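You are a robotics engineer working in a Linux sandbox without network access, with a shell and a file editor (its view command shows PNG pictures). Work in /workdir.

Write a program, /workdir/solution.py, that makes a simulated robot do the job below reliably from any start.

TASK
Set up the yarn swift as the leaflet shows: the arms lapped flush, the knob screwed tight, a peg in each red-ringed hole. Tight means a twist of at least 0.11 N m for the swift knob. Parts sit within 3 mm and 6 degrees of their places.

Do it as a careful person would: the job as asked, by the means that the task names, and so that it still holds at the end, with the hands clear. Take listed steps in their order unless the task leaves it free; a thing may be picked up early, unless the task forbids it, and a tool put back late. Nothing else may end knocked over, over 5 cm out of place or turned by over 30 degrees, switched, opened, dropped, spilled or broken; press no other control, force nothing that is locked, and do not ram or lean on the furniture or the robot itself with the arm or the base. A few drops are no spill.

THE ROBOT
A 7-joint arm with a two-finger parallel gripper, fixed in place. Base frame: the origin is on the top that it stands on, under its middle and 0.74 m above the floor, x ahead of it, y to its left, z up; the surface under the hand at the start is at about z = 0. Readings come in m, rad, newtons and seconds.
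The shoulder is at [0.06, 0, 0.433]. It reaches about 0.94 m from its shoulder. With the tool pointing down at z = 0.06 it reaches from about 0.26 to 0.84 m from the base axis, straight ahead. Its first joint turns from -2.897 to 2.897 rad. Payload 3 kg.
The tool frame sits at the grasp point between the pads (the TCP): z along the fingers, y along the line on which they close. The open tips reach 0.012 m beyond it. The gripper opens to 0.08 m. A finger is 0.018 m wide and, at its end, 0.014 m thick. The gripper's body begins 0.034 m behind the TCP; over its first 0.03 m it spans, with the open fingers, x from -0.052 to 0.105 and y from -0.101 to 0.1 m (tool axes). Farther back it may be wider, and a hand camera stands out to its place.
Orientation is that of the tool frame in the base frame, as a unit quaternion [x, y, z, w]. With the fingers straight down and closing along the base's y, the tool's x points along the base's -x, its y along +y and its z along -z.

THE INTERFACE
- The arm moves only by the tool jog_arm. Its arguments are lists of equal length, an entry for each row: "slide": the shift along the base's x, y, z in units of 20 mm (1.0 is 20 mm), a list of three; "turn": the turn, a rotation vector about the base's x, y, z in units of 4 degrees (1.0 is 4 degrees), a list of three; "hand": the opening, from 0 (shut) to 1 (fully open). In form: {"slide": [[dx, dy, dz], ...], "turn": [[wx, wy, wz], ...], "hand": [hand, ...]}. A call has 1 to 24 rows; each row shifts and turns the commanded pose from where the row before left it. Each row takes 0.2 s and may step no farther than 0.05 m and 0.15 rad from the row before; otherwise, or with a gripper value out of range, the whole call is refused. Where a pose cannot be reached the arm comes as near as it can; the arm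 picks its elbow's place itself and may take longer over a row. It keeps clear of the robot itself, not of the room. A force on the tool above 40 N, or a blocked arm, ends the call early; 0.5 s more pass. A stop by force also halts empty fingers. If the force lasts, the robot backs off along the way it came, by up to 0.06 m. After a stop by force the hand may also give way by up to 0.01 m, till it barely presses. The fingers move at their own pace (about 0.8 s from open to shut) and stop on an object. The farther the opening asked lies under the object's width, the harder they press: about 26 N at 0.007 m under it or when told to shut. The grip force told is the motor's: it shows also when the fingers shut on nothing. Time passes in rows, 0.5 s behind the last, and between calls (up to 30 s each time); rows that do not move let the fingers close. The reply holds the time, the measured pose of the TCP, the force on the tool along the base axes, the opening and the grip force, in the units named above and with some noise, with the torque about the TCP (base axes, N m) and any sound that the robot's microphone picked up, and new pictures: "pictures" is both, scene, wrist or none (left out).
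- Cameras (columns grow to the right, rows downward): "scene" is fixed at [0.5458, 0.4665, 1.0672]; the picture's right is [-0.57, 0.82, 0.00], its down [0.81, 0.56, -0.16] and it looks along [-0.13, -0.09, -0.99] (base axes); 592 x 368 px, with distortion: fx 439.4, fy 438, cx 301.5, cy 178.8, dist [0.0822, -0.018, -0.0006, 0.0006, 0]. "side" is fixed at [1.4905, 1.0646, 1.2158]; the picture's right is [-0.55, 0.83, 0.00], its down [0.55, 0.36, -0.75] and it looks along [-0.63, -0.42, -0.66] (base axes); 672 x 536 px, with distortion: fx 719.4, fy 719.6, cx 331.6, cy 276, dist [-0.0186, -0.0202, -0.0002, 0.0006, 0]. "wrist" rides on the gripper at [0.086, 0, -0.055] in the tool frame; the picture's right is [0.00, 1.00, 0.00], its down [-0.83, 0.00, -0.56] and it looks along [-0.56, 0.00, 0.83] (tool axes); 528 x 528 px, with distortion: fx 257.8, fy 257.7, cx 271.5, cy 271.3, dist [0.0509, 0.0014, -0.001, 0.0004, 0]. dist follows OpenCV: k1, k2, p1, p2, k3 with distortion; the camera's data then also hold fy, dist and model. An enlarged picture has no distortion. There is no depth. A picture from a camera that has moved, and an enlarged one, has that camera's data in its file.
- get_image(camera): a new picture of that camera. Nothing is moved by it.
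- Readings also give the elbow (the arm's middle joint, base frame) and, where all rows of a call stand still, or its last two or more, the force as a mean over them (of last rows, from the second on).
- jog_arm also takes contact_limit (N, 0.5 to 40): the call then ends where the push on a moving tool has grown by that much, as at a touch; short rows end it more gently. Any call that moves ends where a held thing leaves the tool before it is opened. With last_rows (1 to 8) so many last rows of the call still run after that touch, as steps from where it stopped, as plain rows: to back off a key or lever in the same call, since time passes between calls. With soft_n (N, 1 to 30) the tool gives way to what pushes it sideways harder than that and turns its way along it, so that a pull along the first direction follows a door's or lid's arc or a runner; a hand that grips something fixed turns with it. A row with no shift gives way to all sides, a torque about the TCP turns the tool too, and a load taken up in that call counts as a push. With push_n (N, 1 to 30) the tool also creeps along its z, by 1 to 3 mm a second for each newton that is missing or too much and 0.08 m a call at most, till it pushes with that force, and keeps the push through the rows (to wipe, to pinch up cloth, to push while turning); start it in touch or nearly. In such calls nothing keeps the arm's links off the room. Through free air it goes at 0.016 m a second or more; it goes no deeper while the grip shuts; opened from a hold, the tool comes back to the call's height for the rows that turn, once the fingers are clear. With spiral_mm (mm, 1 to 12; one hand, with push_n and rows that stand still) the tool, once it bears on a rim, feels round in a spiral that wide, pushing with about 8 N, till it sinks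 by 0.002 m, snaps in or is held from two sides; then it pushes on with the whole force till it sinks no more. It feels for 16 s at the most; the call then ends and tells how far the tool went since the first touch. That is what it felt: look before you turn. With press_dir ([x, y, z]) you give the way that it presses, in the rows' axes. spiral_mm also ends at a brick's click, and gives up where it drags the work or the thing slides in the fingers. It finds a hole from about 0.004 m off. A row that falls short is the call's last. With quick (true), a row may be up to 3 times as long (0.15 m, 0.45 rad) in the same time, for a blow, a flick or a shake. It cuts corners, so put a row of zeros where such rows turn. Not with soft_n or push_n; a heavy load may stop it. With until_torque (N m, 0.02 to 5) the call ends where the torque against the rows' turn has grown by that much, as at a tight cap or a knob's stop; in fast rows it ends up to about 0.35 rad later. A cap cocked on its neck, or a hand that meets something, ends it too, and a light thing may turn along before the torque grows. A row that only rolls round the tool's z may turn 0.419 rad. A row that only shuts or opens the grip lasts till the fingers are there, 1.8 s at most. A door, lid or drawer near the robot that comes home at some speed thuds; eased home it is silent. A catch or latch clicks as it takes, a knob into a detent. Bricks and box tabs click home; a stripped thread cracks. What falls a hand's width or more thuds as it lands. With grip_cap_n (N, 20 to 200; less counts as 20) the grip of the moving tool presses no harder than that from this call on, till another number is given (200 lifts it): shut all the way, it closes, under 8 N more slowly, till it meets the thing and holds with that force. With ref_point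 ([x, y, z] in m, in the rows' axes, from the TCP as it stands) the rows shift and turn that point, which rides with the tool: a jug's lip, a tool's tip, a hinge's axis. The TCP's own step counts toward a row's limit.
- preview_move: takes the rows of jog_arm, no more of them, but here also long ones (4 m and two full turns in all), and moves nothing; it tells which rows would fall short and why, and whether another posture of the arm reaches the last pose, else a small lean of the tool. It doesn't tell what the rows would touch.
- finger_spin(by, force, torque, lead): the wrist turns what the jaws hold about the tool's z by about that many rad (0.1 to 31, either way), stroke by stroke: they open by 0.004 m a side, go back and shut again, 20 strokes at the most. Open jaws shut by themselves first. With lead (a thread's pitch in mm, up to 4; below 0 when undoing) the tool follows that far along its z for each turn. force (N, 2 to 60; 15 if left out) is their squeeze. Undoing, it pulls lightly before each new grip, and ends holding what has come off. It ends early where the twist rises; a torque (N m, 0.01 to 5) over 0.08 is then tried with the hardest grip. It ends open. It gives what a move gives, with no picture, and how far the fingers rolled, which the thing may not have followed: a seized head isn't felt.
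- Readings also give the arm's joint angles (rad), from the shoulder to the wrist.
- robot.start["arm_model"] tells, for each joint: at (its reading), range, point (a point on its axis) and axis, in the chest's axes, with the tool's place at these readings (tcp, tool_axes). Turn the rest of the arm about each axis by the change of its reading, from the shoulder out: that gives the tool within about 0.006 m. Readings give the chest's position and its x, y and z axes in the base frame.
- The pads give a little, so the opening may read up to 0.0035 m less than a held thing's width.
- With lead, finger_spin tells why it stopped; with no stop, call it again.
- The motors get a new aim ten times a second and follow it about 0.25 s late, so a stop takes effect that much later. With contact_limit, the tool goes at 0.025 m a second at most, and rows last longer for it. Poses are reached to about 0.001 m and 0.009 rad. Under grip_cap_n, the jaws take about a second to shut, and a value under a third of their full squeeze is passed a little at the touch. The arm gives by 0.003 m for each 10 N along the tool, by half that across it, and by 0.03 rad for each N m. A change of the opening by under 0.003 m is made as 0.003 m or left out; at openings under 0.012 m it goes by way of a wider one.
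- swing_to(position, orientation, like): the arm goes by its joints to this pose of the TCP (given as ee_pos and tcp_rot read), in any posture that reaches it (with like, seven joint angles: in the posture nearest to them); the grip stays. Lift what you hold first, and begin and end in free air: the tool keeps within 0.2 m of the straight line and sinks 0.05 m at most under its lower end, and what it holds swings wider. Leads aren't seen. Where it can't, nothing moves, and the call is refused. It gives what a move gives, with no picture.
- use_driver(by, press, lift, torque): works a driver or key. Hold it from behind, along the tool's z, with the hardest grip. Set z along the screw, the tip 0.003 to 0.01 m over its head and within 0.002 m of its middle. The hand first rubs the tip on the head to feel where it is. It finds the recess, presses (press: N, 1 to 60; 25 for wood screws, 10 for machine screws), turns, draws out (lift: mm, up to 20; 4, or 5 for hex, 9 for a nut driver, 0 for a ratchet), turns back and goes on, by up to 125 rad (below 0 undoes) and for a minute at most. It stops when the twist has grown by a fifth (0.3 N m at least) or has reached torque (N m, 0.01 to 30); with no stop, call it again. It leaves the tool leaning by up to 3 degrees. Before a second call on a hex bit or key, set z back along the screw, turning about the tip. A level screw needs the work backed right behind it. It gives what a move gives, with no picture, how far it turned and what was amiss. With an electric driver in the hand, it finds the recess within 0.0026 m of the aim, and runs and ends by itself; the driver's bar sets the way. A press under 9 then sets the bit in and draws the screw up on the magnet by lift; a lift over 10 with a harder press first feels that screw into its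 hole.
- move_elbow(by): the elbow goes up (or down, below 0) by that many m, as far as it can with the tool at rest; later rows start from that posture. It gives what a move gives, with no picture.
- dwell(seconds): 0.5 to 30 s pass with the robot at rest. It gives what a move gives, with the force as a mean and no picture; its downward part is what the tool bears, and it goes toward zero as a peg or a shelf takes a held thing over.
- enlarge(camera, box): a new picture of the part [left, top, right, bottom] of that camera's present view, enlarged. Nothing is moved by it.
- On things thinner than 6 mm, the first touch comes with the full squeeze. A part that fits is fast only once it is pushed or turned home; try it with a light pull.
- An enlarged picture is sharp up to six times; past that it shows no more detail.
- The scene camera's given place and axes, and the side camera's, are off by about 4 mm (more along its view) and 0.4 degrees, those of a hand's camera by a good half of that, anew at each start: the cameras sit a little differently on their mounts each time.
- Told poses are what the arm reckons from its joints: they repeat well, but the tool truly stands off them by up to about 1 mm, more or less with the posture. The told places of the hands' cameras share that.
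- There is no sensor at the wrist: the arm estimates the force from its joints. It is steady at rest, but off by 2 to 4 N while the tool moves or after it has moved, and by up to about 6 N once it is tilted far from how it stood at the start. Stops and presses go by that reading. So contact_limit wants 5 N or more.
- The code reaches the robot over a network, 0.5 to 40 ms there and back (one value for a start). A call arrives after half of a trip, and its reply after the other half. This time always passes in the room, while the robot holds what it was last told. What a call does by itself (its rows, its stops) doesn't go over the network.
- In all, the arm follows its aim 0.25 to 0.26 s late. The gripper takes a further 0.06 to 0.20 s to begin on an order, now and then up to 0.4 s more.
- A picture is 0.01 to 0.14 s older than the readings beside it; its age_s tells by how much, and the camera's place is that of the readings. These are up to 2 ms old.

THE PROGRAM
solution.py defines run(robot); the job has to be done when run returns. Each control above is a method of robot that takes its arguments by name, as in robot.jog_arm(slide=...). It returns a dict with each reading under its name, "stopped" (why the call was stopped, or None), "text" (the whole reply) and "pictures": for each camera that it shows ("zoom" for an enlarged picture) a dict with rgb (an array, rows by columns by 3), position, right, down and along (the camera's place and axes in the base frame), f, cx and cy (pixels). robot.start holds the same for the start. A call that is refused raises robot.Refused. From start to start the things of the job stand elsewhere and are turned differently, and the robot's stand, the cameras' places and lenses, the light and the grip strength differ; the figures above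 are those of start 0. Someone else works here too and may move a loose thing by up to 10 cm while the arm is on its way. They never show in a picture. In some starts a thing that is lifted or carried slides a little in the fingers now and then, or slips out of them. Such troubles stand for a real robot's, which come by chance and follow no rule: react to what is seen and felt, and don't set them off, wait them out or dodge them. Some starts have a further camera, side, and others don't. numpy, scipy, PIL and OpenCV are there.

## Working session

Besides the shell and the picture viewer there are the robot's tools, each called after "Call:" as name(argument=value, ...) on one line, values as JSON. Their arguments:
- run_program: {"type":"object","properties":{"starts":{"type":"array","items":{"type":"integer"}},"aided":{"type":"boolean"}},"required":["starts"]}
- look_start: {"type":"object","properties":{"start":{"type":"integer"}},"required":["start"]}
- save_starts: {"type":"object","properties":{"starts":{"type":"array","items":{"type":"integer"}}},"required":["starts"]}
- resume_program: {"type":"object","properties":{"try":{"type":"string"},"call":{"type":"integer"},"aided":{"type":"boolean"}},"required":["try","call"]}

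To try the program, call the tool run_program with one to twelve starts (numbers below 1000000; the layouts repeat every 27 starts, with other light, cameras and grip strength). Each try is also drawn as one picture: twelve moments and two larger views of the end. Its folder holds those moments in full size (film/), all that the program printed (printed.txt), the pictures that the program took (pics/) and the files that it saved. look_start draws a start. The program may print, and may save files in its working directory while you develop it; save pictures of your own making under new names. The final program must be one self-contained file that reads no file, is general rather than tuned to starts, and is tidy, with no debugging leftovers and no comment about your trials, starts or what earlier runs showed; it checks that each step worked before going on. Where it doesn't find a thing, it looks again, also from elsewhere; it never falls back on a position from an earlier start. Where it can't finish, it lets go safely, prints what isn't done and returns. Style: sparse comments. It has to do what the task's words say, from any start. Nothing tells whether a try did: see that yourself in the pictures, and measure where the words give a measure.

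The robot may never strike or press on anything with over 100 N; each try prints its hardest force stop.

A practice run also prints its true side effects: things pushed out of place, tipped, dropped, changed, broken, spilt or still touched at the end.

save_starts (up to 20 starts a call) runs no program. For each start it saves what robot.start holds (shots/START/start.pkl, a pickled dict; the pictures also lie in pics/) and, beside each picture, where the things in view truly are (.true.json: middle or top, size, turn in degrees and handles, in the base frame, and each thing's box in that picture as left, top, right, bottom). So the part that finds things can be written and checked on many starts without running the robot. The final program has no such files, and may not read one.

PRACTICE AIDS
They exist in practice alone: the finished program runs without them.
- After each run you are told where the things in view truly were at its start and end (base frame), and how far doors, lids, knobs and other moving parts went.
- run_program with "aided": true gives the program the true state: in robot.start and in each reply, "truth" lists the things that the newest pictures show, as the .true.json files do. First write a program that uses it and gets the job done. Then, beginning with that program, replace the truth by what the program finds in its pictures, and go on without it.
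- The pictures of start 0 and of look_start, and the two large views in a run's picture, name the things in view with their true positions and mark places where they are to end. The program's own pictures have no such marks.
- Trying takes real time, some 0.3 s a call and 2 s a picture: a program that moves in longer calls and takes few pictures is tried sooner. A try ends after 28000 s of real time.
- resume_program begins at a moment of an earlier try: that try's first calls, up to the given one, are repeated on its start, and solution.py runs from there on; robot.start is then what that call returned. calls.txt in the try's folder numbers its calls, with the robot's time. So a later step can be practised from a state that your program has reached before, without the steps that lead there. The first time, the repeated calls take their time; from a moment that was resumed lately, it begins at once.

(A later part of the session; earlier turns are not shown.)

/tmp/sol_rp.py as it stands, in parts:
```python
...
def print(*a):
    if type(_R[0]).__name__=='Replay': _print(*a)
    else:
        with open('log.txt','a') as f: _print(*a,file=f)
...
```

View /workdir/view/s242.png

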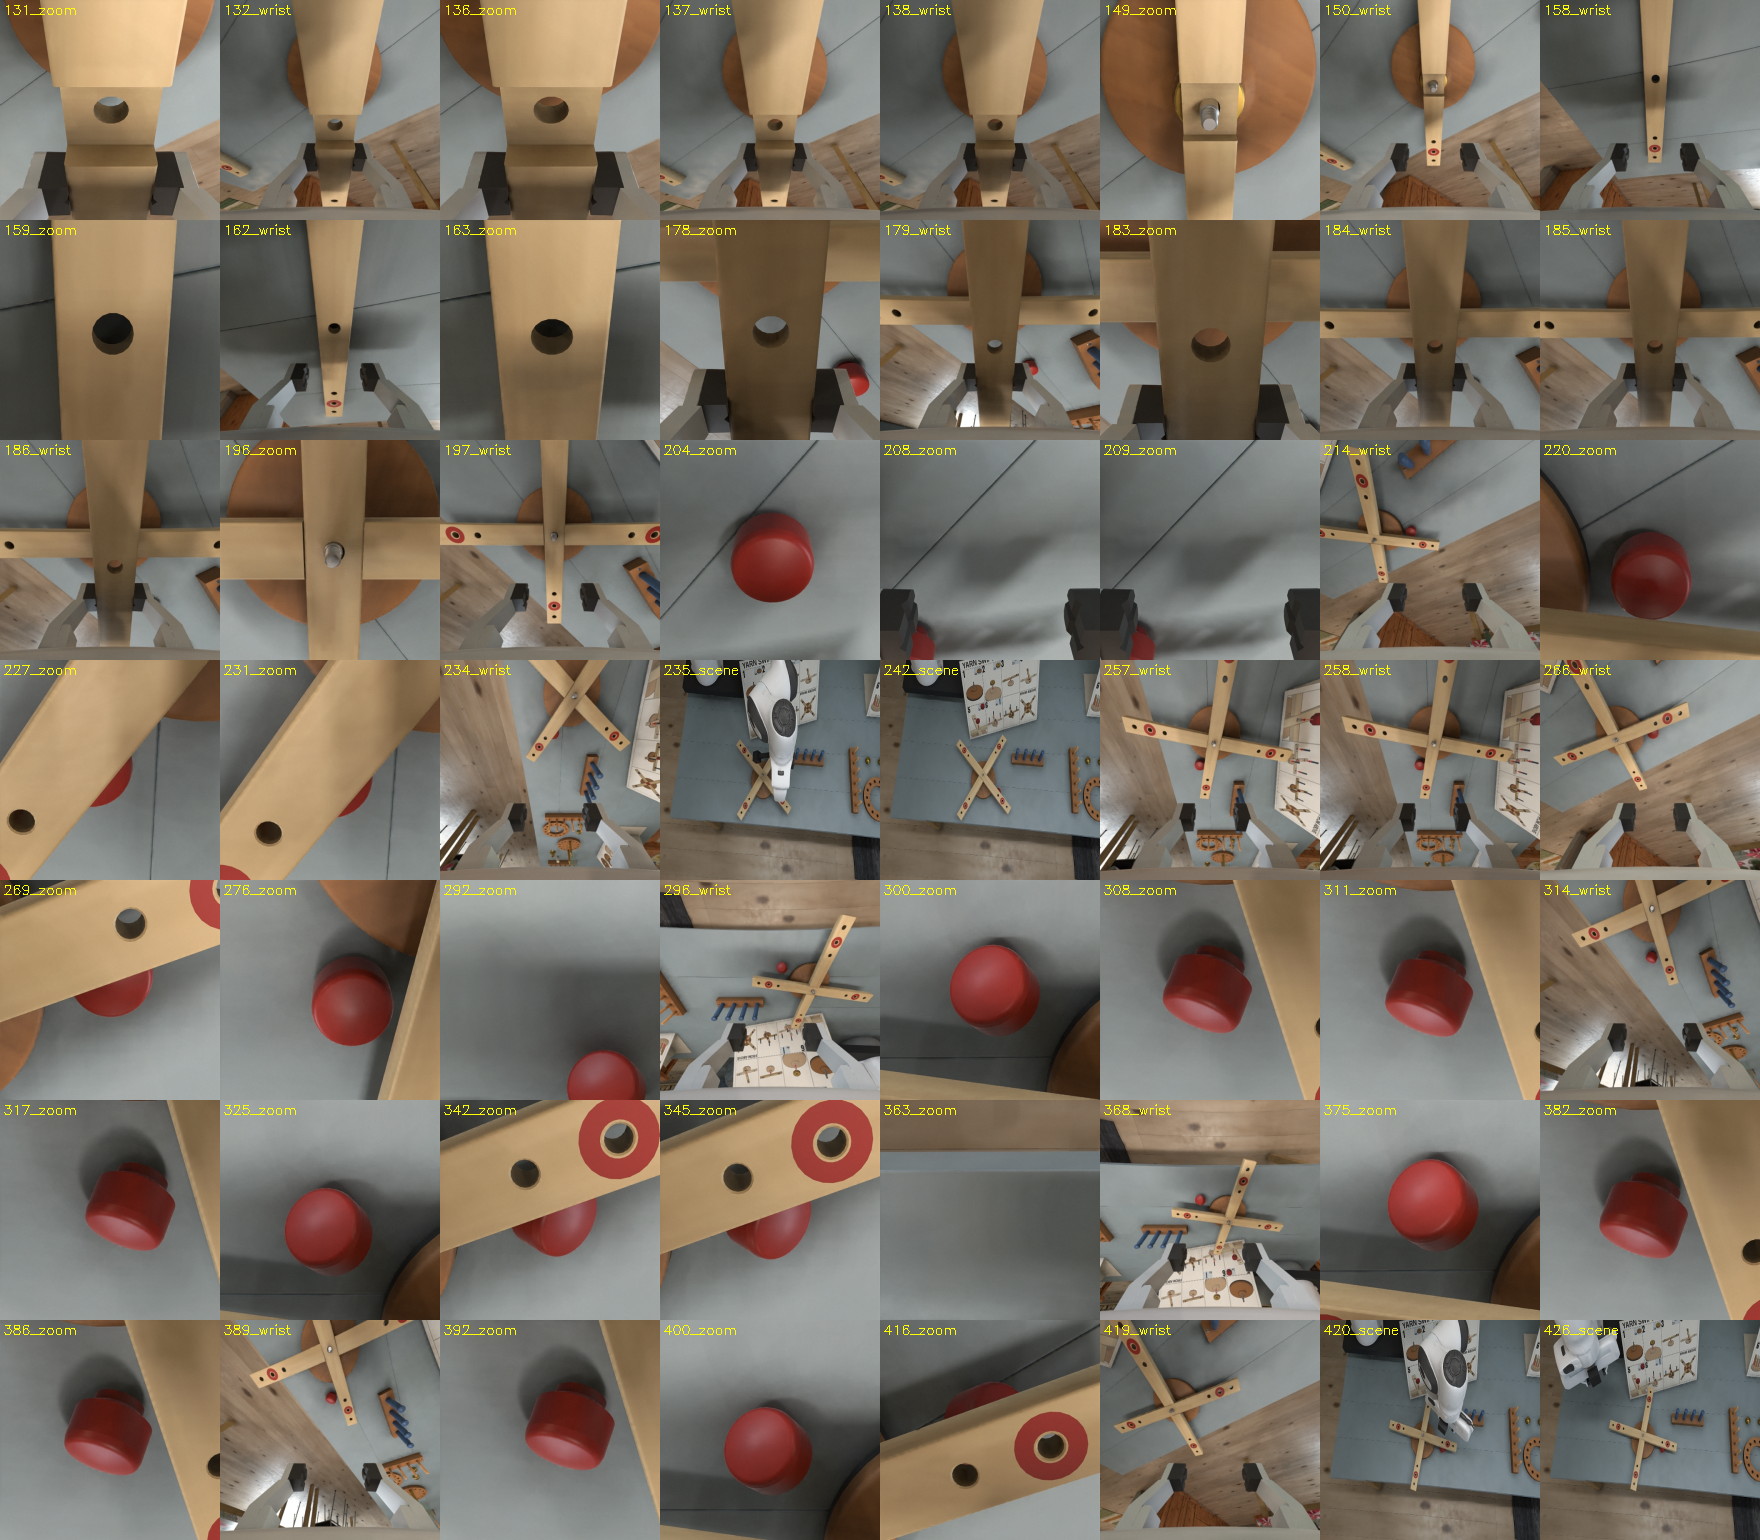

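```bash
cd /workdir/dev; cp ../solution.py final_v5.py; python3 build.py dbg.py; md5sum final_v5.py ../solution.py; cat src/b_parts.py
```

```text
1779 lines
149352452e7ab759d8f8883d2825d745  final_v5.py
fdd066a2b37751f80421191dcf3172c0  ../solution.py

# ---------------------------------------------------------------- the kit

class Shape:
    """Convex pieces, each with its colour: solids make the outline, marks lie on top or under it."""

    def __init__(self, solids, marks=(), under=()):
        self.solids, self.marks, self.under = list(solids), list(marks), list(under)


class Pattern:
    """Spots that must (1), should (0.5) or must not (-1) show a colour, and the turns to try."""

    def __init__(self, terms, period=0.0, turns=1):
        self.terms, self.yaws = terms, np.arange(turns) * period / turns


def circle(radius, z, at=0.0, every=4):
    return lathe((radius, z), at=at)[::every]


def grid(xs, ys, zs):
    return np.array(list(product(xs, ys, zs)), float)


def arm_marks(notch_up, hub_only):
    marks = [(None, lathe((0.0056, 0.009 if notch_up else 0.018)))]
    if notch_up:
        marks += [(None, block((x, x), (-0.012, 0.012), (0.018, 0.018))) for x in (-NOTCH, NOTCH)]
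    if not hub_only:
        marks += [('red', lathe((0.0119, 0.0186), at=x)) for x in (-PEG_RADIUS, PEG_RADIUS)]
        marks += [(None, lathe((0.0043, 0.018), at=x)) for x in (-0.17, -0.11, 0.11, 0.17)]
    return marks


def arm_shape(notch_up, hub_only=False):
    width, face = (-0.0149, 0.0149), 0.009 if notch_up else 0.018
    solids = [('wood', block((-0.19, -NOTCH), width, (0, 0.018), 0.02)),
              ('wood', block((NOTCH, 0.19), width, (0, 0.018), 0.02)),
              ('wood', block((-NOTCH, NOTCH), width, (face - 0.009, face)))]
    return Shape([] if hub_only else solids, arm_marks(notch_up, hub_only),
                 [(colour, OVERTURNED(points)) for colour, points in arm_marks(not notch_up, hub_only)])


def board(xs, heights):
    """Points on the leaning leaflet, from the middle of its lower edge."""
    return np.array([(x, 0.585 * z, z) for x in xs for z in heights])


PEG_RADIUS, NOTCH, LEAFLET_TOP = 0.14, 0.0154, 0.265
RING_SEAT, ARM_SEAT, CROSS_TOP, KNOB_SEAT, THREAD_START, SPINDLE_TOP = 0.040, 0.049, 0.067, 0.068, 0.0753, 0.082
TENON, RACK_SEAT = 0.015, 0.009
RACK_SLOTS = (-0.0675, -0.0225, 0.0225, 0.0675)
THREAD_PITCH, KNOB_TORQUE = 0.00125, 0.2
OVERTURNED = Frame((0, 0, 0.018), turn([np.pi, 0, 0]))

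FOOT = Shape([('wood', lathe((0.0702, 0.0084), (0.0699, 0.018), (0.0674, 0.0208))),
              ('wood', lathe((0.022, 0.03), (0.022, RING_SEAT)))])
RING = Shape([('brass', lathe((0.019, 0), (0.02, 0.001), (0.02, 0.008), (0.019, 0.009)))],
             [(None, lathe((0.0056, 0.009)))])
KNOB = Shape([('red', lathe((0.011, 0.005), (0.017, 0.0078), (0.017, 0.0223), (0.016, 0.0252), (0.0148, 0.0263))),
              ('red', lathe((0.0112, 0), (0.0112, 0.008)))],
             under=[(None, lathe((0.0045, 0)))])
PEG = Shape([('bluish', lathe((0.008, TENON), (0.008, 0.076))),
             (None, lathe((0.0055, 0.0822), (0.009, 0.0873), (0.009, 0.0926), (0.0081, 0.094), (0.0031, 0.0974))),
             (None, lathe((0.0028, 0), (0.004, 0.001), (0.004, TENON)))])
SEATED_PEG = Shape(PEG.solids[:2])
LEAFLET = Shape([('paper', board((-0.21, 0.21), (0, LEAFLET_TOP)))])

FOOT_PATTERN = Pattern([('dark wood', 1, np.vstack([circle(r, 0.024, every=3) for r in (0.035, 0.05, 0.06)])),
                        ('dark wood', -1, circle(0.08, 0.014, every=2)),
                        ('table', 0.5, circle(0.088, 0.01, every=2))])
RING_PATTERN = Pattern([('brass', 1, circle(0.015, 0.009)), ('brass', -1, circle(0.027, 0.005))])
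KNOB_PATTERN = Pattern([('red', 1, circle(0.011, 0.018)), ('red', 1, circle(0.002, 0.018, every=12)),
                        ('red', -1, circle(0.03, 0.014)), ('table', 0.5, circle(0.034, 0.014))])
STRAY_KNOB_PATTERN = Pattern([('red', 1, circle(0.009, 0.018)), ('red', -1, circle(0.03, 0.014))])
STRAY_PEG_PATTERN = Pattern([('blue', 1, grid(np.linspace(-0.036, 0.036, 7), [0], [0.009])),
                             ('blue', -1, grid([-0.03, 0, 0.03], [-0.018, 0.018], [0.009])),
                             ('blue', -0.3, grid([-0.058, 0.058], [0], [0.009]))], np.pi, 48)
STANDING_PEG_PATTERN = Pattern([('blue', 1, circle(0.003, 0.05)), ('blue', -1, circle(0.04, 0.05))])
STRAY_ARM_PATTERN = Pattern([('wood', 1, grid(np.linspace(-0.182, 0.182, 12), [0], [0.018])),
                             ('dark wood', -1, grid([-0.09, -0.05, 0.05, 0.09], [0], [0.018])),
                             ('wood', -1, grid(np.linspace(-0.18, 0.18, 7), [-0.03, 0.03], [0.012])),
                             ('wood', -0.2, grid([-0.205, 0.205], [0], [0.012]))], np.pi, 120)
ARM_PATTERN = Pattern([('wood', 1, grid([-0.182, -0.09, -0.06, -0.03, 0.03, 0.06, 0.09, 0.182], [-0.008, 0.008], [0.018])),
                       ('dark wood', -1, grid([-0.09, -0.05, 0.05, 0.09], [0], [0.018])),
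                       ('reddish', 1, np.vstack([circle(0.008, 0.018, x, 8) for x in (-PEG_RADIUS, PEG_RADIUS)])),
                       ('table', 1, grid(np.linspace(-0.18, 0.18, 7), [-0.028, 0.028], [0.009]))], np.pi, 120)
RACK_PATTERN = Pattern([('blue', 1, grid(RACK_SLOTS, [0], [0.035, 0.055, 0.075, 0.097])),
                        ('table', -1, grid(np.linspace(-0.09, 0.09, 7), [-0.01, 0.01], [0.024]))], np.pi, 60)
LEAFLET_PATTERN = Pattern([('paper', 1, board(np.linspace(-0.195, 0.195, 9), [0.015, 0.07, 0.13, 0.19, 0.25])),
                           ('bare', -1, board(np.linspace(-0.195, 0.195, 9), [0.015, 0.07, 0.13, 0.19, 0.25])),
                           ('paper', -1, np.vstack([board([-0.23, 0.23], [0.015, 0.07, 0.13, 0.19, 0.25]),
                                                    board(np.linspace(-0.195, 0.195, 5), [0.285])])),
                           ('bare', 1, grid(np.linspace(-0.195, 0.195, 9), [-0.018], [0]))], 2 * np.pi, 120)


class Kind:
    """A part's looks and bulk, and the pitches at which it can lie on the table.

    It is gripped across `width`, at the height `middle`; an arm `offset` from its hub.
    """

    def __init__(self, shape, patterns, bulk, width=0.0, middle=0.0, pitches=(0,), offset=0.0):
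        self.shape, self.patterns, self.bulk, self.pitches = shape, patterns, bulk, np.array(pitches)
        self.width, self.middle, self.offset, self.opening = width, UP * middle, offset, width + 0.019
        self.box = np.array([bulk.min(0), bulk.max(0)])
        self.centre, self.radius = self.box.mean(0), np.ptp(self.box, axis=0).max() / 2

    def lay(self, point, axes):
        """The frame in which the part, turned so, rests on a point with its centre above it."""
        lowest = ((self.bulk - self.centre) @ axes[2]).min()
        return Frame(point - axes @ self.centre - UP * lowest, axes)

    def rests(self, place):
        """The frames in which the part may lie at a place, on the table or on the foot."""
        tips = [(0, pitch, 0) for pitch in self.pitches] + [(roll, 0, 0) for roll in (-np.pi / 2, np.pi / 2) if self.offset]
        yaws = np.arange(3 if self.shape is KNOB else 1) * np.pi / 3
        return [self.lay(place.p + UP * level, turn(UP * yaw) @ place.R @ turn(tip))
                for level, yaw, tip in product((0, 0.021), yaws, tips)]


ARM_BULK = block((-0.19, 0.19), (-0.015, 0.015), (0, 0.018), 0.018)
PEG_BULK = lathe((0.004, 0), *[(0.0088, z) for z in (0.015, 0.035, 0.055, 0.075, 0.093)], (0.003, 0.097))[::6]
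LEAFLET_BULK = np.vstack([board(np.linspace(-0.21, 0.21, 18), np.linspace(0, LEAFLET_TOP, 12)),
                          block((-0.21, 0.21), (0.193, 0.193), (0, 0.2), 0.05)])
ARMS, PEGS = ('lower arm', 'upper arm'), ('peg 1', 'peg 2', 'peg 3', 'peg 4')
HUBS = {name: arm_shape(name == ARMS[0], hub_only=True) for name in ARMS}
KINDS = {
    'foot': Kind(FOOT, [FOOT_PATTERN], lathe((0.07, 0.02), (0.046, 0.021), (0.022, RING_SEAT), (0.005, 0.06),
                                             (0.005, SPINDLE_TOP))[::2]),
    'rack': Kind(None, [RACK_PATTERN], block((-0.1, 0.1), (-0.018, 0.018), (0.01, 0.024), 0.015)),
    'ring': Kind(RING, [RING_PATTERN], lathe((0.02, 0), (0.02, 0.009))[::4], 0.04, 0.0045),
    'knob': Kind(KNOB, [KNOB_PATTERN, STRAY_KNOB_PATTERN], lathe((0.011, 0), (0.017, 0.008), (0.017, 0.0265))[::4],
                 0.034, 0.015, (0, np.pi / 2, -np.pi / 2, np.pi)),
    **{name: Kind(arm_shape(name == ARMS[0]), [ARM_PATTERN, STRAY_ARM_PATTERN], ARM_BULK, 0.03, 0.009, (0, np.pi), 0.033)
       for name in ARMS},
    **dict.fromkeys(PEGS, Kind(PEG, [STRAY_PEG_PATTERN, STANDING_PEG_PATTERN], PEG_BULK,
                               0.016, 0.064, (np.pi / 2, -np.pi / 2))),
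}
```

Call:
run_program(starts=[242], aided=true)

```text
start 242: the program ran to its end; ended at 632 s after 336 calls; force stops 0; side effects: none; picture: runs/058_start242/film.png
truly, at the start (base frame, m): swift foot middle [0.44, 0.355, 0.041], turned -153.0 degrees; thrust ring middle [0.573, 0.451, 0.005], turned 5.0 degrees; swift arm middle [0.377, 0.151, 0.009], turned 2.0 degrees; swift arm middle [0.32, 0.012, 0.009], turned 169.0 degrees; yarn peg middle [0.35, 0.543, 0.057], turned 90.0 degrees; yarn peg middle [0.35, 0.588, 0.057], turned 90.0 degrees; yarn peg middle [0.35, 0.633, 0.057], turned 90.0 degrees; yarn peg middle [0.35, 0.678, 0.057], turned 90.0 degrees; swift knob middle [0.471, 0.535, 0.014], turned 166.0 degrees
truly, at the end (base frame, m): swift foot middle [0.442, 0.353, 0.041], turned -156.0 degrees; thrust ring middle [0.442, 0.354, 0.045], turned 2.0 degrees; swift arm middle [0.442, 0.353, 0.058], turned -39.0 degrees; swift arm middle [0.442, 0.353, 0.058], turned -129.0 degrees; yarn peg middle [0.55, 0.264, 0.1], turned 141.0 degrees; yarn peg middle [0.333, 0.441, 0.1], turned 141.0 degrees; yarn peg middle [0.353, 0.244, 0.1], turned 92.0 degrees; yarn peg middle [0.53, 0.462, 0.1], turned 51.0 degrees; swift knob middle [0.442, 0.353, 0.082], turned -180.0 degrees; leaflet middle [0.137, 0.441, 0.133], turned 105.0 degrees
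```

```bash
cd /workdir/runs/057_start242; python3 - <<'E'
import cv2,glob,numpy as np,os
fs=sorted(glob.glob('pics/*.png'),key=lambda f:int(os.path.basename(f).split('_')[0]))
fs=[f for f in fs if 'side' not in f and 430<=int(os.path.basename(f).split('_')[0])<=895]
print(len(fs))
ims=[]
for f in fs[:64]:
    im=cv2.resize(cv2.imread(f),(200,200),interpolation=cv2.INTER_AREA)
    cv2.putText(im,os.path.basename(f)[:-4],(3,14),0,.45,(0,255,255),1); ims.append(im)
while len(ims)%8: ims.append(ims[0]*0)
cv2.imwrite('/workdir/view/s242.png',np.vstack([np.hstack(ims[k:k+8]) for k in range(0,len(ims),8)]))
E
cat pics/308_zoom.json; cat /workdir/dev/src/d_body.py /workdir/dev/src/f_bench.py
```

```text
70
{"position": [0.455, 0.378, 0.2191], "right": [-0.8659, 0.5003, 0.0003], "down": [0.414, 0.7161, 0.562], "along": [0.2809, 0.4868, -0.8271], "f": 1218.2, "cx": 261.6, "cy": 522.5, "age_s": 0.025}
# ---------------------------------------------------------------- the robot's body
# A pose is [x, y, z, yaw, tilt]: the hand camera looks along yaw; a positive tilt raises it.

def spin(axes, angles):
    return turn(axes * np.asarray(angles)[..., None])


def tool_axes(poses):
    poses = np.asarray(poses)
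    return spin(UP, poses[..., 3]) @ np.diag([-1.0, 1.0, -1.0]) @ spin(np.array([0.0, 1.0, 0.0]), poses[..., 4])


def tool_frame(pose):
    return Frame(pose[:3], tool_axes(pose))


def azimuth(poses):
    return bearing(poses[..., :3] - SHOULDER)


def poses_of(points, yaws, tilts):
    """Poses with each yaw counted the way that the wrist can turn."""
    poses = np.zeros(np.shape(yaws) + (5,))
    poses[..., :3], poses[..., 4] = points, tilts
    poses[..., 3] = azimuth(poses) + np.pi / 4 + wrap(yaws - azimuth(poses) - np.pi / 4)
    return poses


def raised(poses, height):
    return poses + np.r_[UP * height, 0, 0]


def within_reach(poses):
    """The poses, moved in or out so far that the elbow is neither folded nor stretched."""
    poses = np.array(poses)
    along, outward = tool_axes(poses)[..., 2], spin(UP, azimuth(poses))[..., 0]
    flange = poses[..., :3] - 0.207 * along - SHOULDER
    aside = flange - along * (flange * along).sum(-1, keepdims=True)
    wrist = flange - 0.088 * aside / length(aside)[..., None]
    radius = length(wrist * FLAT)
    least, most = (np.sqrt(np.maximum(span ** 2 - wrist[..., 2] ** 2, 0.14 ** 2)) for span in (0.245, 0.712))
    poses[..., :3] += outward * (np.clip(radius, least, most) - radius)[..., None]
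    return poses


def shaft(poses):
    """The way up from each pose: straight till the fingers are clear, then as the arm's reach allows."""
    straight = np.clip(poses[..., 2:3], 0.03, 0.045)
    way = {height: raised(poses, height) for height in np.arange(7) * 0.015}
    return np.array([pose + ramp(height, straight, 0.09) * (within_reach(pose) - pose) for height, pose in way.items()])


def glide(start, goal, bulge=None):
    """Poses along a straight way or, with a bulge, along an arc round the base."""
    swing = azimuth(goal) - azimuth(start)
    count = 2 + int(max(length(goal[:3] - start[:3]) / 0.02, abs(goal[3] - start[3]) / 0.12, abs(swing) / 0.05))
    share = np.linspace(0, 1, count)
    poses = np.linspace(start, goal, count)
    if bulge is not None:
        radii = np.linspace(*(length((pose[:3] - SHOULDER) * FLAT) for pose in (start, goal)), count)
        radii += bulge * np.sin(np.pi * share)
        poses[:, :2] = (SHOULDER + radii[:, None] * spin(UP, azimuth(start) + share * swing)[..., 0])[:, :2]
    poses[:, 3] += azimuth(poses) - azimuth(start) - share * swing
    poses[1:-1] = within_reach(poses)[1:-1]
    return poses


def finger_boxes(opening):
    """Corner pairs of the fingers' boxes, in the tool's axes."""
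    gap = opening / 2
    return [np.sort(np.array(box) * [1, side, 1], axis=0) for side in (1, -1)
            for box in (((-0.009, gap, -0.008), (0.009, gap + 0.014, 0.012)),
                        ((-0.011, gap + 0.005, -0.02), (0.011, gap + 0.021, -0.008)),
                        ((-0.011, gap + 0.008, -0.034), (0.011, gap + 0.027, -0.02)))]


HAND_BOXES = [np.array(box) for box in (((-0.024, -0.102, -0.06), (0.024, 0.102, -0.034)),
                                        ((-0.032, -0.104, -0.126), (0.032, 0.104, -0.06)),
                                        ((-0.053, -0.017, -0.09), (0.0, 0.017, -0.048)),
                                        ((0.0, -0.015, -0.1), (0.114, 0.015, -0.051)),
                                        ((-0.045, -0.09, -0.165), (0.045, 0.09, -0.1)))]
PALM = block((-0.02, 0.016), (-0.1, 0.1), (-0.045, -0.034))
STAND = np.vstack([block((-0.19, 0.15), (-0.13, 0.21), (0.07, 0.1), 0.03),
                   block((-0.16, -0.1), (0.13, 0.19), (0.1, 0.7), 0.06)])
BASE = lathe((0.09, 0.13), (0.085, 0.16), (0.075, 0.19), (0.065, 0.22), at=SHOULDER[0])[::3]
BALL = Rotation.random(80, 0).apply(UP)


class Chain:
    """The arm's kinematics, for many postures at once."""

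    def __init__(self, start):
        model, chest = start['arm_model'], Frame(start['chest position'], np.transpose(start['chest axes']))
        self.at, self.range = np.array(model['at']), np.array(model['range'])
        self.points, self.axes = chest(model['point']), np.array(model['axis']) @ chest.R.T
        self.axes /= length(self.axes)[:, None]
        self.tool = chest @ Frame(model['tcp'], np.transpose(model['tool_axes']))

    def forward(self, q):
        R, p = np.tile(np.eye(3), (len(q), 1, 1)), np.zeros((len(q), 3))
        points, axes = [], []
        for k in range(7):
            points.append(R @ self.points[k] + p)
            axes.append(R @ self.axes[k])
            R = R @ spin(self.axes[k], q[:, k] - self.at[k])
            p = points[-1] - R @ self.points[k]
        return np.stack(points, 1), np.stack(axes, 1), R @ self.tool.p + p, R @ self.tool.R

    def solve(self, poses):
        """Elbow-up joint angles for the poses, and how far they stay from the joints' ends."""
        around = azimuth(poses)
        q = np.tile([0.0, 0.5, 0.0, 1.9, 0.0, 0.7, 0.0], (len(poses), 1))
        q[:, 0], q[:, 6] = around, around - poses[:, 3]
        wanted, ease = tool_axes(poses), np.array([1, 1, 0.15, 1, 1, 1, 1])
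        for _ in range(9):
            points, axes, p, R = self.forward(q)
            error = np.hstack([poses[:, :3] - p, 0.3 * Rotation.from_matrix(wanted @ R.transpose(0, 2, 1)).as_rotvec()])
            slope = np.concatenate([np.cross(axes, p[:, None] - points), 0.3 * axes], 2) * ease[:, None]
            step = ease * np.linalg.solve(slope @ slope.transpose(0, 2, 1) + 1e-4 * np.eye(7), slope @ error[..., None])[..., 0]
            q += step / np.maximum(1, abs(step).max(1, keepdims=True) / 0.6)
        spare = np.minimum(q - self.range[:, 0], self.range[:, 1] - q).min(1)
        return q, np.where(length(error) < 0.001, np.minimum(spare, q[:, 3] - 0.55), -1)

    def limbs(self, q):
        """The links as (from, to, radius), from the wrist to the base."""
        points, axes, p, R = self.forward(q)
        shoulder, elbow, wrist = points[:, 1], points[:, 3], points[:, 4]
        forearm = wrist - 0.384 * axes[:, 4]
        bulge = wrist + 0.075 * axes[:, 5]
        return [(p - 0.17 * R[..., 2], p - 0.25 * R[..., 2], 0.055), (p - 0.207 * R[..., 2], wrist, 0.06),
                (bulge, (forearm + wrist) / 2, 0.06), (forearm, wrist, 0.06),
                (elbow - 0.05 * axes[:, 3], elbow + 0.05 * axes[:, 3], 0.075),
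                (shoulder, points[:, 2], 0.08), (shoulder - 0.3 * UP, shoulder, 0.125)]


# ---------------------------------------------------------------- planning

BLOCKED = 1000.0
TILTS = (0.0, 0.1, -0.1, 0.2, -0.2, 0.3, -0.3, 0.4, -0.4, 0.5, -0.5, 0.6, 0.7, 0.85)
AROUND = np.arange(36) * np.pi / 18


def crowding(gap):
    return 10 * np.exp(-np.maximum(gap, -0.01) / 0.007) + BLOCKED * (gap < 0.001)


def outside(points, box):
    return length(points - np.clip(points, *box))


def fan(point, yaws, tilts):
    return poses_of(point, *(angles.ravel() for angles in np.meshgrid(yaws, tilts)))


def grasps(kind, frame, tilts=TILTS):
    """The poses that take a part between the pads, with the fingertips clear of what it rests on."""
    axis = frame.R[:, 0 if kind.offset else 2]
    poses = fan(frame(kind.middle), AROUND if abs(axis[2]) > 0.99 else bearing(axis) + np.array([0, np.pi]), tilts)
    poses[:, :3] += kind.offset * np.outer(np.cos(poses[:, 3] - bearing(axis)), axis)
    cos, sin = np.cos(poses[:, 4]), abs(np.sin(poses[:, 4]))
    lowest = frame(kind.bulk)[:, 2].min() + 0.012 * cos + 0.009 * sin + 0.0016
    poses[:, :3] -= tool_axes(poses)[..., 2] * np.maximum(0.0053, (lowest - poses[:, 2]) / cos)[:, None]
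    return poses


def presses(kind, frame, opening):
    """The poses that set a fingertip on top of a part: both when shut, else either one."""
    centre, body = frame(kind.centre), frame(kind.bulk)
    top = body[length((body - centre) * FLAT) < 0.025, 2].max()
    poses = fan(centre * FLAT + UP * top, AROUND[::2], TILTS)
    axes = tool_axes(poses)
    poses[:, :3] += 0.009 * np.sign(poses[:, 4:]) * axes[..., 0] - 0.012 * axes[..., 2]
    aside = np.pad((opening / 2 + 0.007) * axes[..., 1], ((0, 0), (0, 2)))
    return np.vstack([poses + aside, poses - aside]) if opening else poses


def upright_tilt(held):
    """The tool's tilt at which the held part is upright."""
    return np.arctan2(held.R[0, 2], -held.R[2, 2])


def gripped(kind, pose, frame):
    """How a part lies in the fingers after a grasp; the pads square it up."""
    held = tool_frame(pose).inverse() @ frame
    axes = tool_axes([0, 0, 0, 0, upright_tilt(held)]).T
    return Frame(held(kind.middle) * [1, 0, 1] - axes @ kind.middle, axes)


def placings(kind, held, seat):
    """The poses that set the held part upright on its seat."""
    yaws = bearing(seat.R[:, 0]) + AROUND[::18 if kind.offset else 2]
    return poses_of(seat.p - tool_axes(poses_of(seat.p, yaws, upright_tilt(held))) @ held.p, yaws, upright_tilt(held))


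def somersault(frame):
    """The way that takes an arm by its end, swings it under the hand and lays it back turned over."""
    arc = np.linspace(0, np.pi / 2, 10)
    along = np.r_[[-0.17] * 4, 0.17 - 0.43 * (1 - np.sin(arc[1:]))]
    height = np.r_[0.0165, 0.2, 0.41, 0.41, 0.36 * np.cos(arc[1:]) + 0.009 * np.sin(arc[1:]) + 0.007]
    tilts = np.r_[[0.85] * 3, -1.0 * ramp(arc, np.pi / 2, np.pi / 4)]
    points = frame.p * FLAT + np.outer(along, frame.R[:, 0] * FLAT) + np.outer(height, UP)
    way = poses_of(points, np.full(len(points), bearing(-frame.R[:, 0])), tilts)
    way[:, 3] = way[0, 3]
    return way


class Bench:
    """Where things are on the table, and how much room they leave the robot."""

    def __init__(self, chain):
        self.chain, self.at, self.fixtures = chain, {}, {'stand': (STAND, 0.005), 'base': (BASE, 0.0)}
        self.failed = []

    def supposing(self, places):
        bench = copy(self)
        bench.at = {**self.at, **places}
        return bench

    def obstacles(self, skip=()):
        """Point clouds by name, each with the margin that it needs."""
        parts = {name: (frame(KINDS[name].bulk), 0.0) for name, frame in self.at.items()}
        return {name: obstacle for name, obstacle in {**self.fixtures, **parts}.items() if name not in skip}

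    def gap(self, points):
        return np.min([cKDTree(cloud).query(points)[0] - margin for cloud, margin in self.obstacles().values()], axis=0)

    def clearances(self, name, frames, skip=()):
        """How near a part would come to the other things in each of these frames."""
        obstacles = self.obstacles([name, *skip]).values()
        points = np.vstack([cloud for cloud, _ in obstacles])
        margins = np.concatenate([np.full(len(cloud), margin) for cloud, margin in obstacles])
        return np.array([(outside(frame.inverse()(points), KINDS[name].box) - margins).min() for frame in frames])

    def cost(self, poses, opening, touch=(), load=()):
        """For each pose, how near it comes to obstacles, the table and the joints' ends.

        load lists what rides with the tool, as (frame, box); it and the fingers may touch the
        parts named in touch.
        """
        joints, spare = self.chain.solve(poses)
        total = 4 * np.exp(-np.maximum(spare, 0) / 0.06) + BLOCKED * (spare < 0.02)
        axes, limbs = tool_axes(poses), self.chain.limbs(joints)[:5]
        palm = [(Frame(), box) for box in HAND_BOXES]
        whole = palm + [(Frame(), box) for box in finger_boxes(opening)] + list(load)
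        corners = np.vstack([frame(block(*box.T)) for frame, box in whole])
        total += BLOCKED * (poses[:, 2] + (axes[:, 2] @ corners.T).min(1) < -0.005)
        total += crowding(poses[:, 2] + (axes[:, 2] @ corners[:8 * len(palm)].T).min(1))
        for name, (cloud, margin) in self.obstacles().items():
            gap = np.ones(len(poses))
            near = np.flatnonzero((cKDTree(cloud).query(poses[:, :3])[0] < 0.26) & (total < BLOCKED))
            local = (cloud - poses[near, None, :3]) @ axes[near]
            for frame, box in palm if name in touch else whole:
                gap[near] = np.minimum(gap[near], outside(frame.inverse()(local), box).min(1))
            tall = cloud[cloud[:, 2] > 0.095]
            for start, end, radius in limbs if len(tall) and name != 'base' else ():
                span, offset = (end - start)[:, None], tall - start[:, None]
                share = np.clip((offset * span).sum(2) / (span ** 2).sum(2), 0, 1)
                gap = np.minimum(gap, length(offset - share[..., None] * span).min(1) - radius)
            total += crowding(gap - margin)
        return total

    def approach_costs(self, poses, opening, touch=(), load=()):
        """The cost of coming down to each pose from above; it is higher near poses that have failed."""
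        costs = self.cost(poses, opening, touch, load) + 12 * abs(poses[:, 4])
        costs += sum(15 * np.exp(-length((poses - pose) * [50, 50, 50, 1, 1]) ** 2) for pose in self.failed)
        for stage in shaft(poses)[1:]:
            free = costs < BLOCKED
            if free.any():
                above = self.cost(stage[free], opening, touch, load)
                costs[free] += np.where(above < BLOCKED, above / 3, above) + 30 * length((stage - poses)[free, :2])
        return costs

    def grasp_costs(self, name, tilts=TILTS):
        """The cost of each grasp, counting what is in the part's way when it is lifted."""
        kind, frame = KINDS[name], self.at[name]
        poses, on_edge = grasps(kind, frame, tilts), name in ARMS and abs(frame.R[2, 2]) < 0.7
        costs = self.approach_costs(poses, kind.opening, [name]) + BLOCKED * on_edge
        free = costs < BLOCKED
        for stage in shaft(poses[free])[2:] if free.any() else ():
            lifts, which = np.unique(np.round((stage - poses[free])[:, :3] * 200) / 200, axis=0, return_inverse=True)
            gaps = self.clearances(name, [Frame(lift) @ frame for lift in lifts],
                                   ['stand'] + ['foot'] * bool(frame.p[2] > 0.035))
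            costs[free] += np.where(gaps > 0.001, crowding(gaps) / 5, BLOCKED)[which.ravel()]
        return costs

    def press_costs(self, name, opening=0.0):
        return self.approach_costs(presses(KINDS[name], self.at[name], opening), opening, [name])

    def placing_costs(self, name, held, seat):
        kind = KINDS[name]
        poses = placings(kind, held, seat)
        if abs(poses[0, 4]) > 1:
            return np.full(len(poses), BLOCKED)
        return self.approach_costs(poses, kind.opening, [name, 'foot', 'ring', *ARMS], [(held, kind.box)])

    def route(self, start, goal, opening, load, sagged):
        """The legs of the way to the goal: up, across and down, no higher than needed."""
        swing, best = abs(azimuth(goal) - azimuth(start)), (np.inf, None)
        bulges = [None] * bool(swing < 1.5) + [0.0, 0.1, -0.1] * bool(swing > 0.3)
        for height in (0.0, 0.11, 0.14, 0.17, 0.21, 0.26, 0.32, 0.4):
            climbs = np.maximum(height - np.array([start[2], goal[2]]), 0)
            first, second = (within_reach(raised(pose, climb)) for pose, climb in zip((start, goal), climbs))
            up, down = glide(start, first), glide(second, goal)
            for extra, bulge in enumerate(bulges):
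                total = (100 if load else 30) * climbs.min() + 2 * (height < max(start[2], goal[2]) - 0.03) + extra
                if total < best[0]:
                    across = glide(first, second, bulge)
                    costs = self.cost(across, opening, load=load + sagged)
                    if costs.max() < BLOCKED:
                        total += costs.sum() + self.cost(np.vstack([up, down]), opening, load=load).sum()
                        best = min(best, (total, (up, across, down)), key=lambda route: route[0])
        if best[1] is None:
            raise Trouble('there is no free way for the arm')
        return best[1]
```

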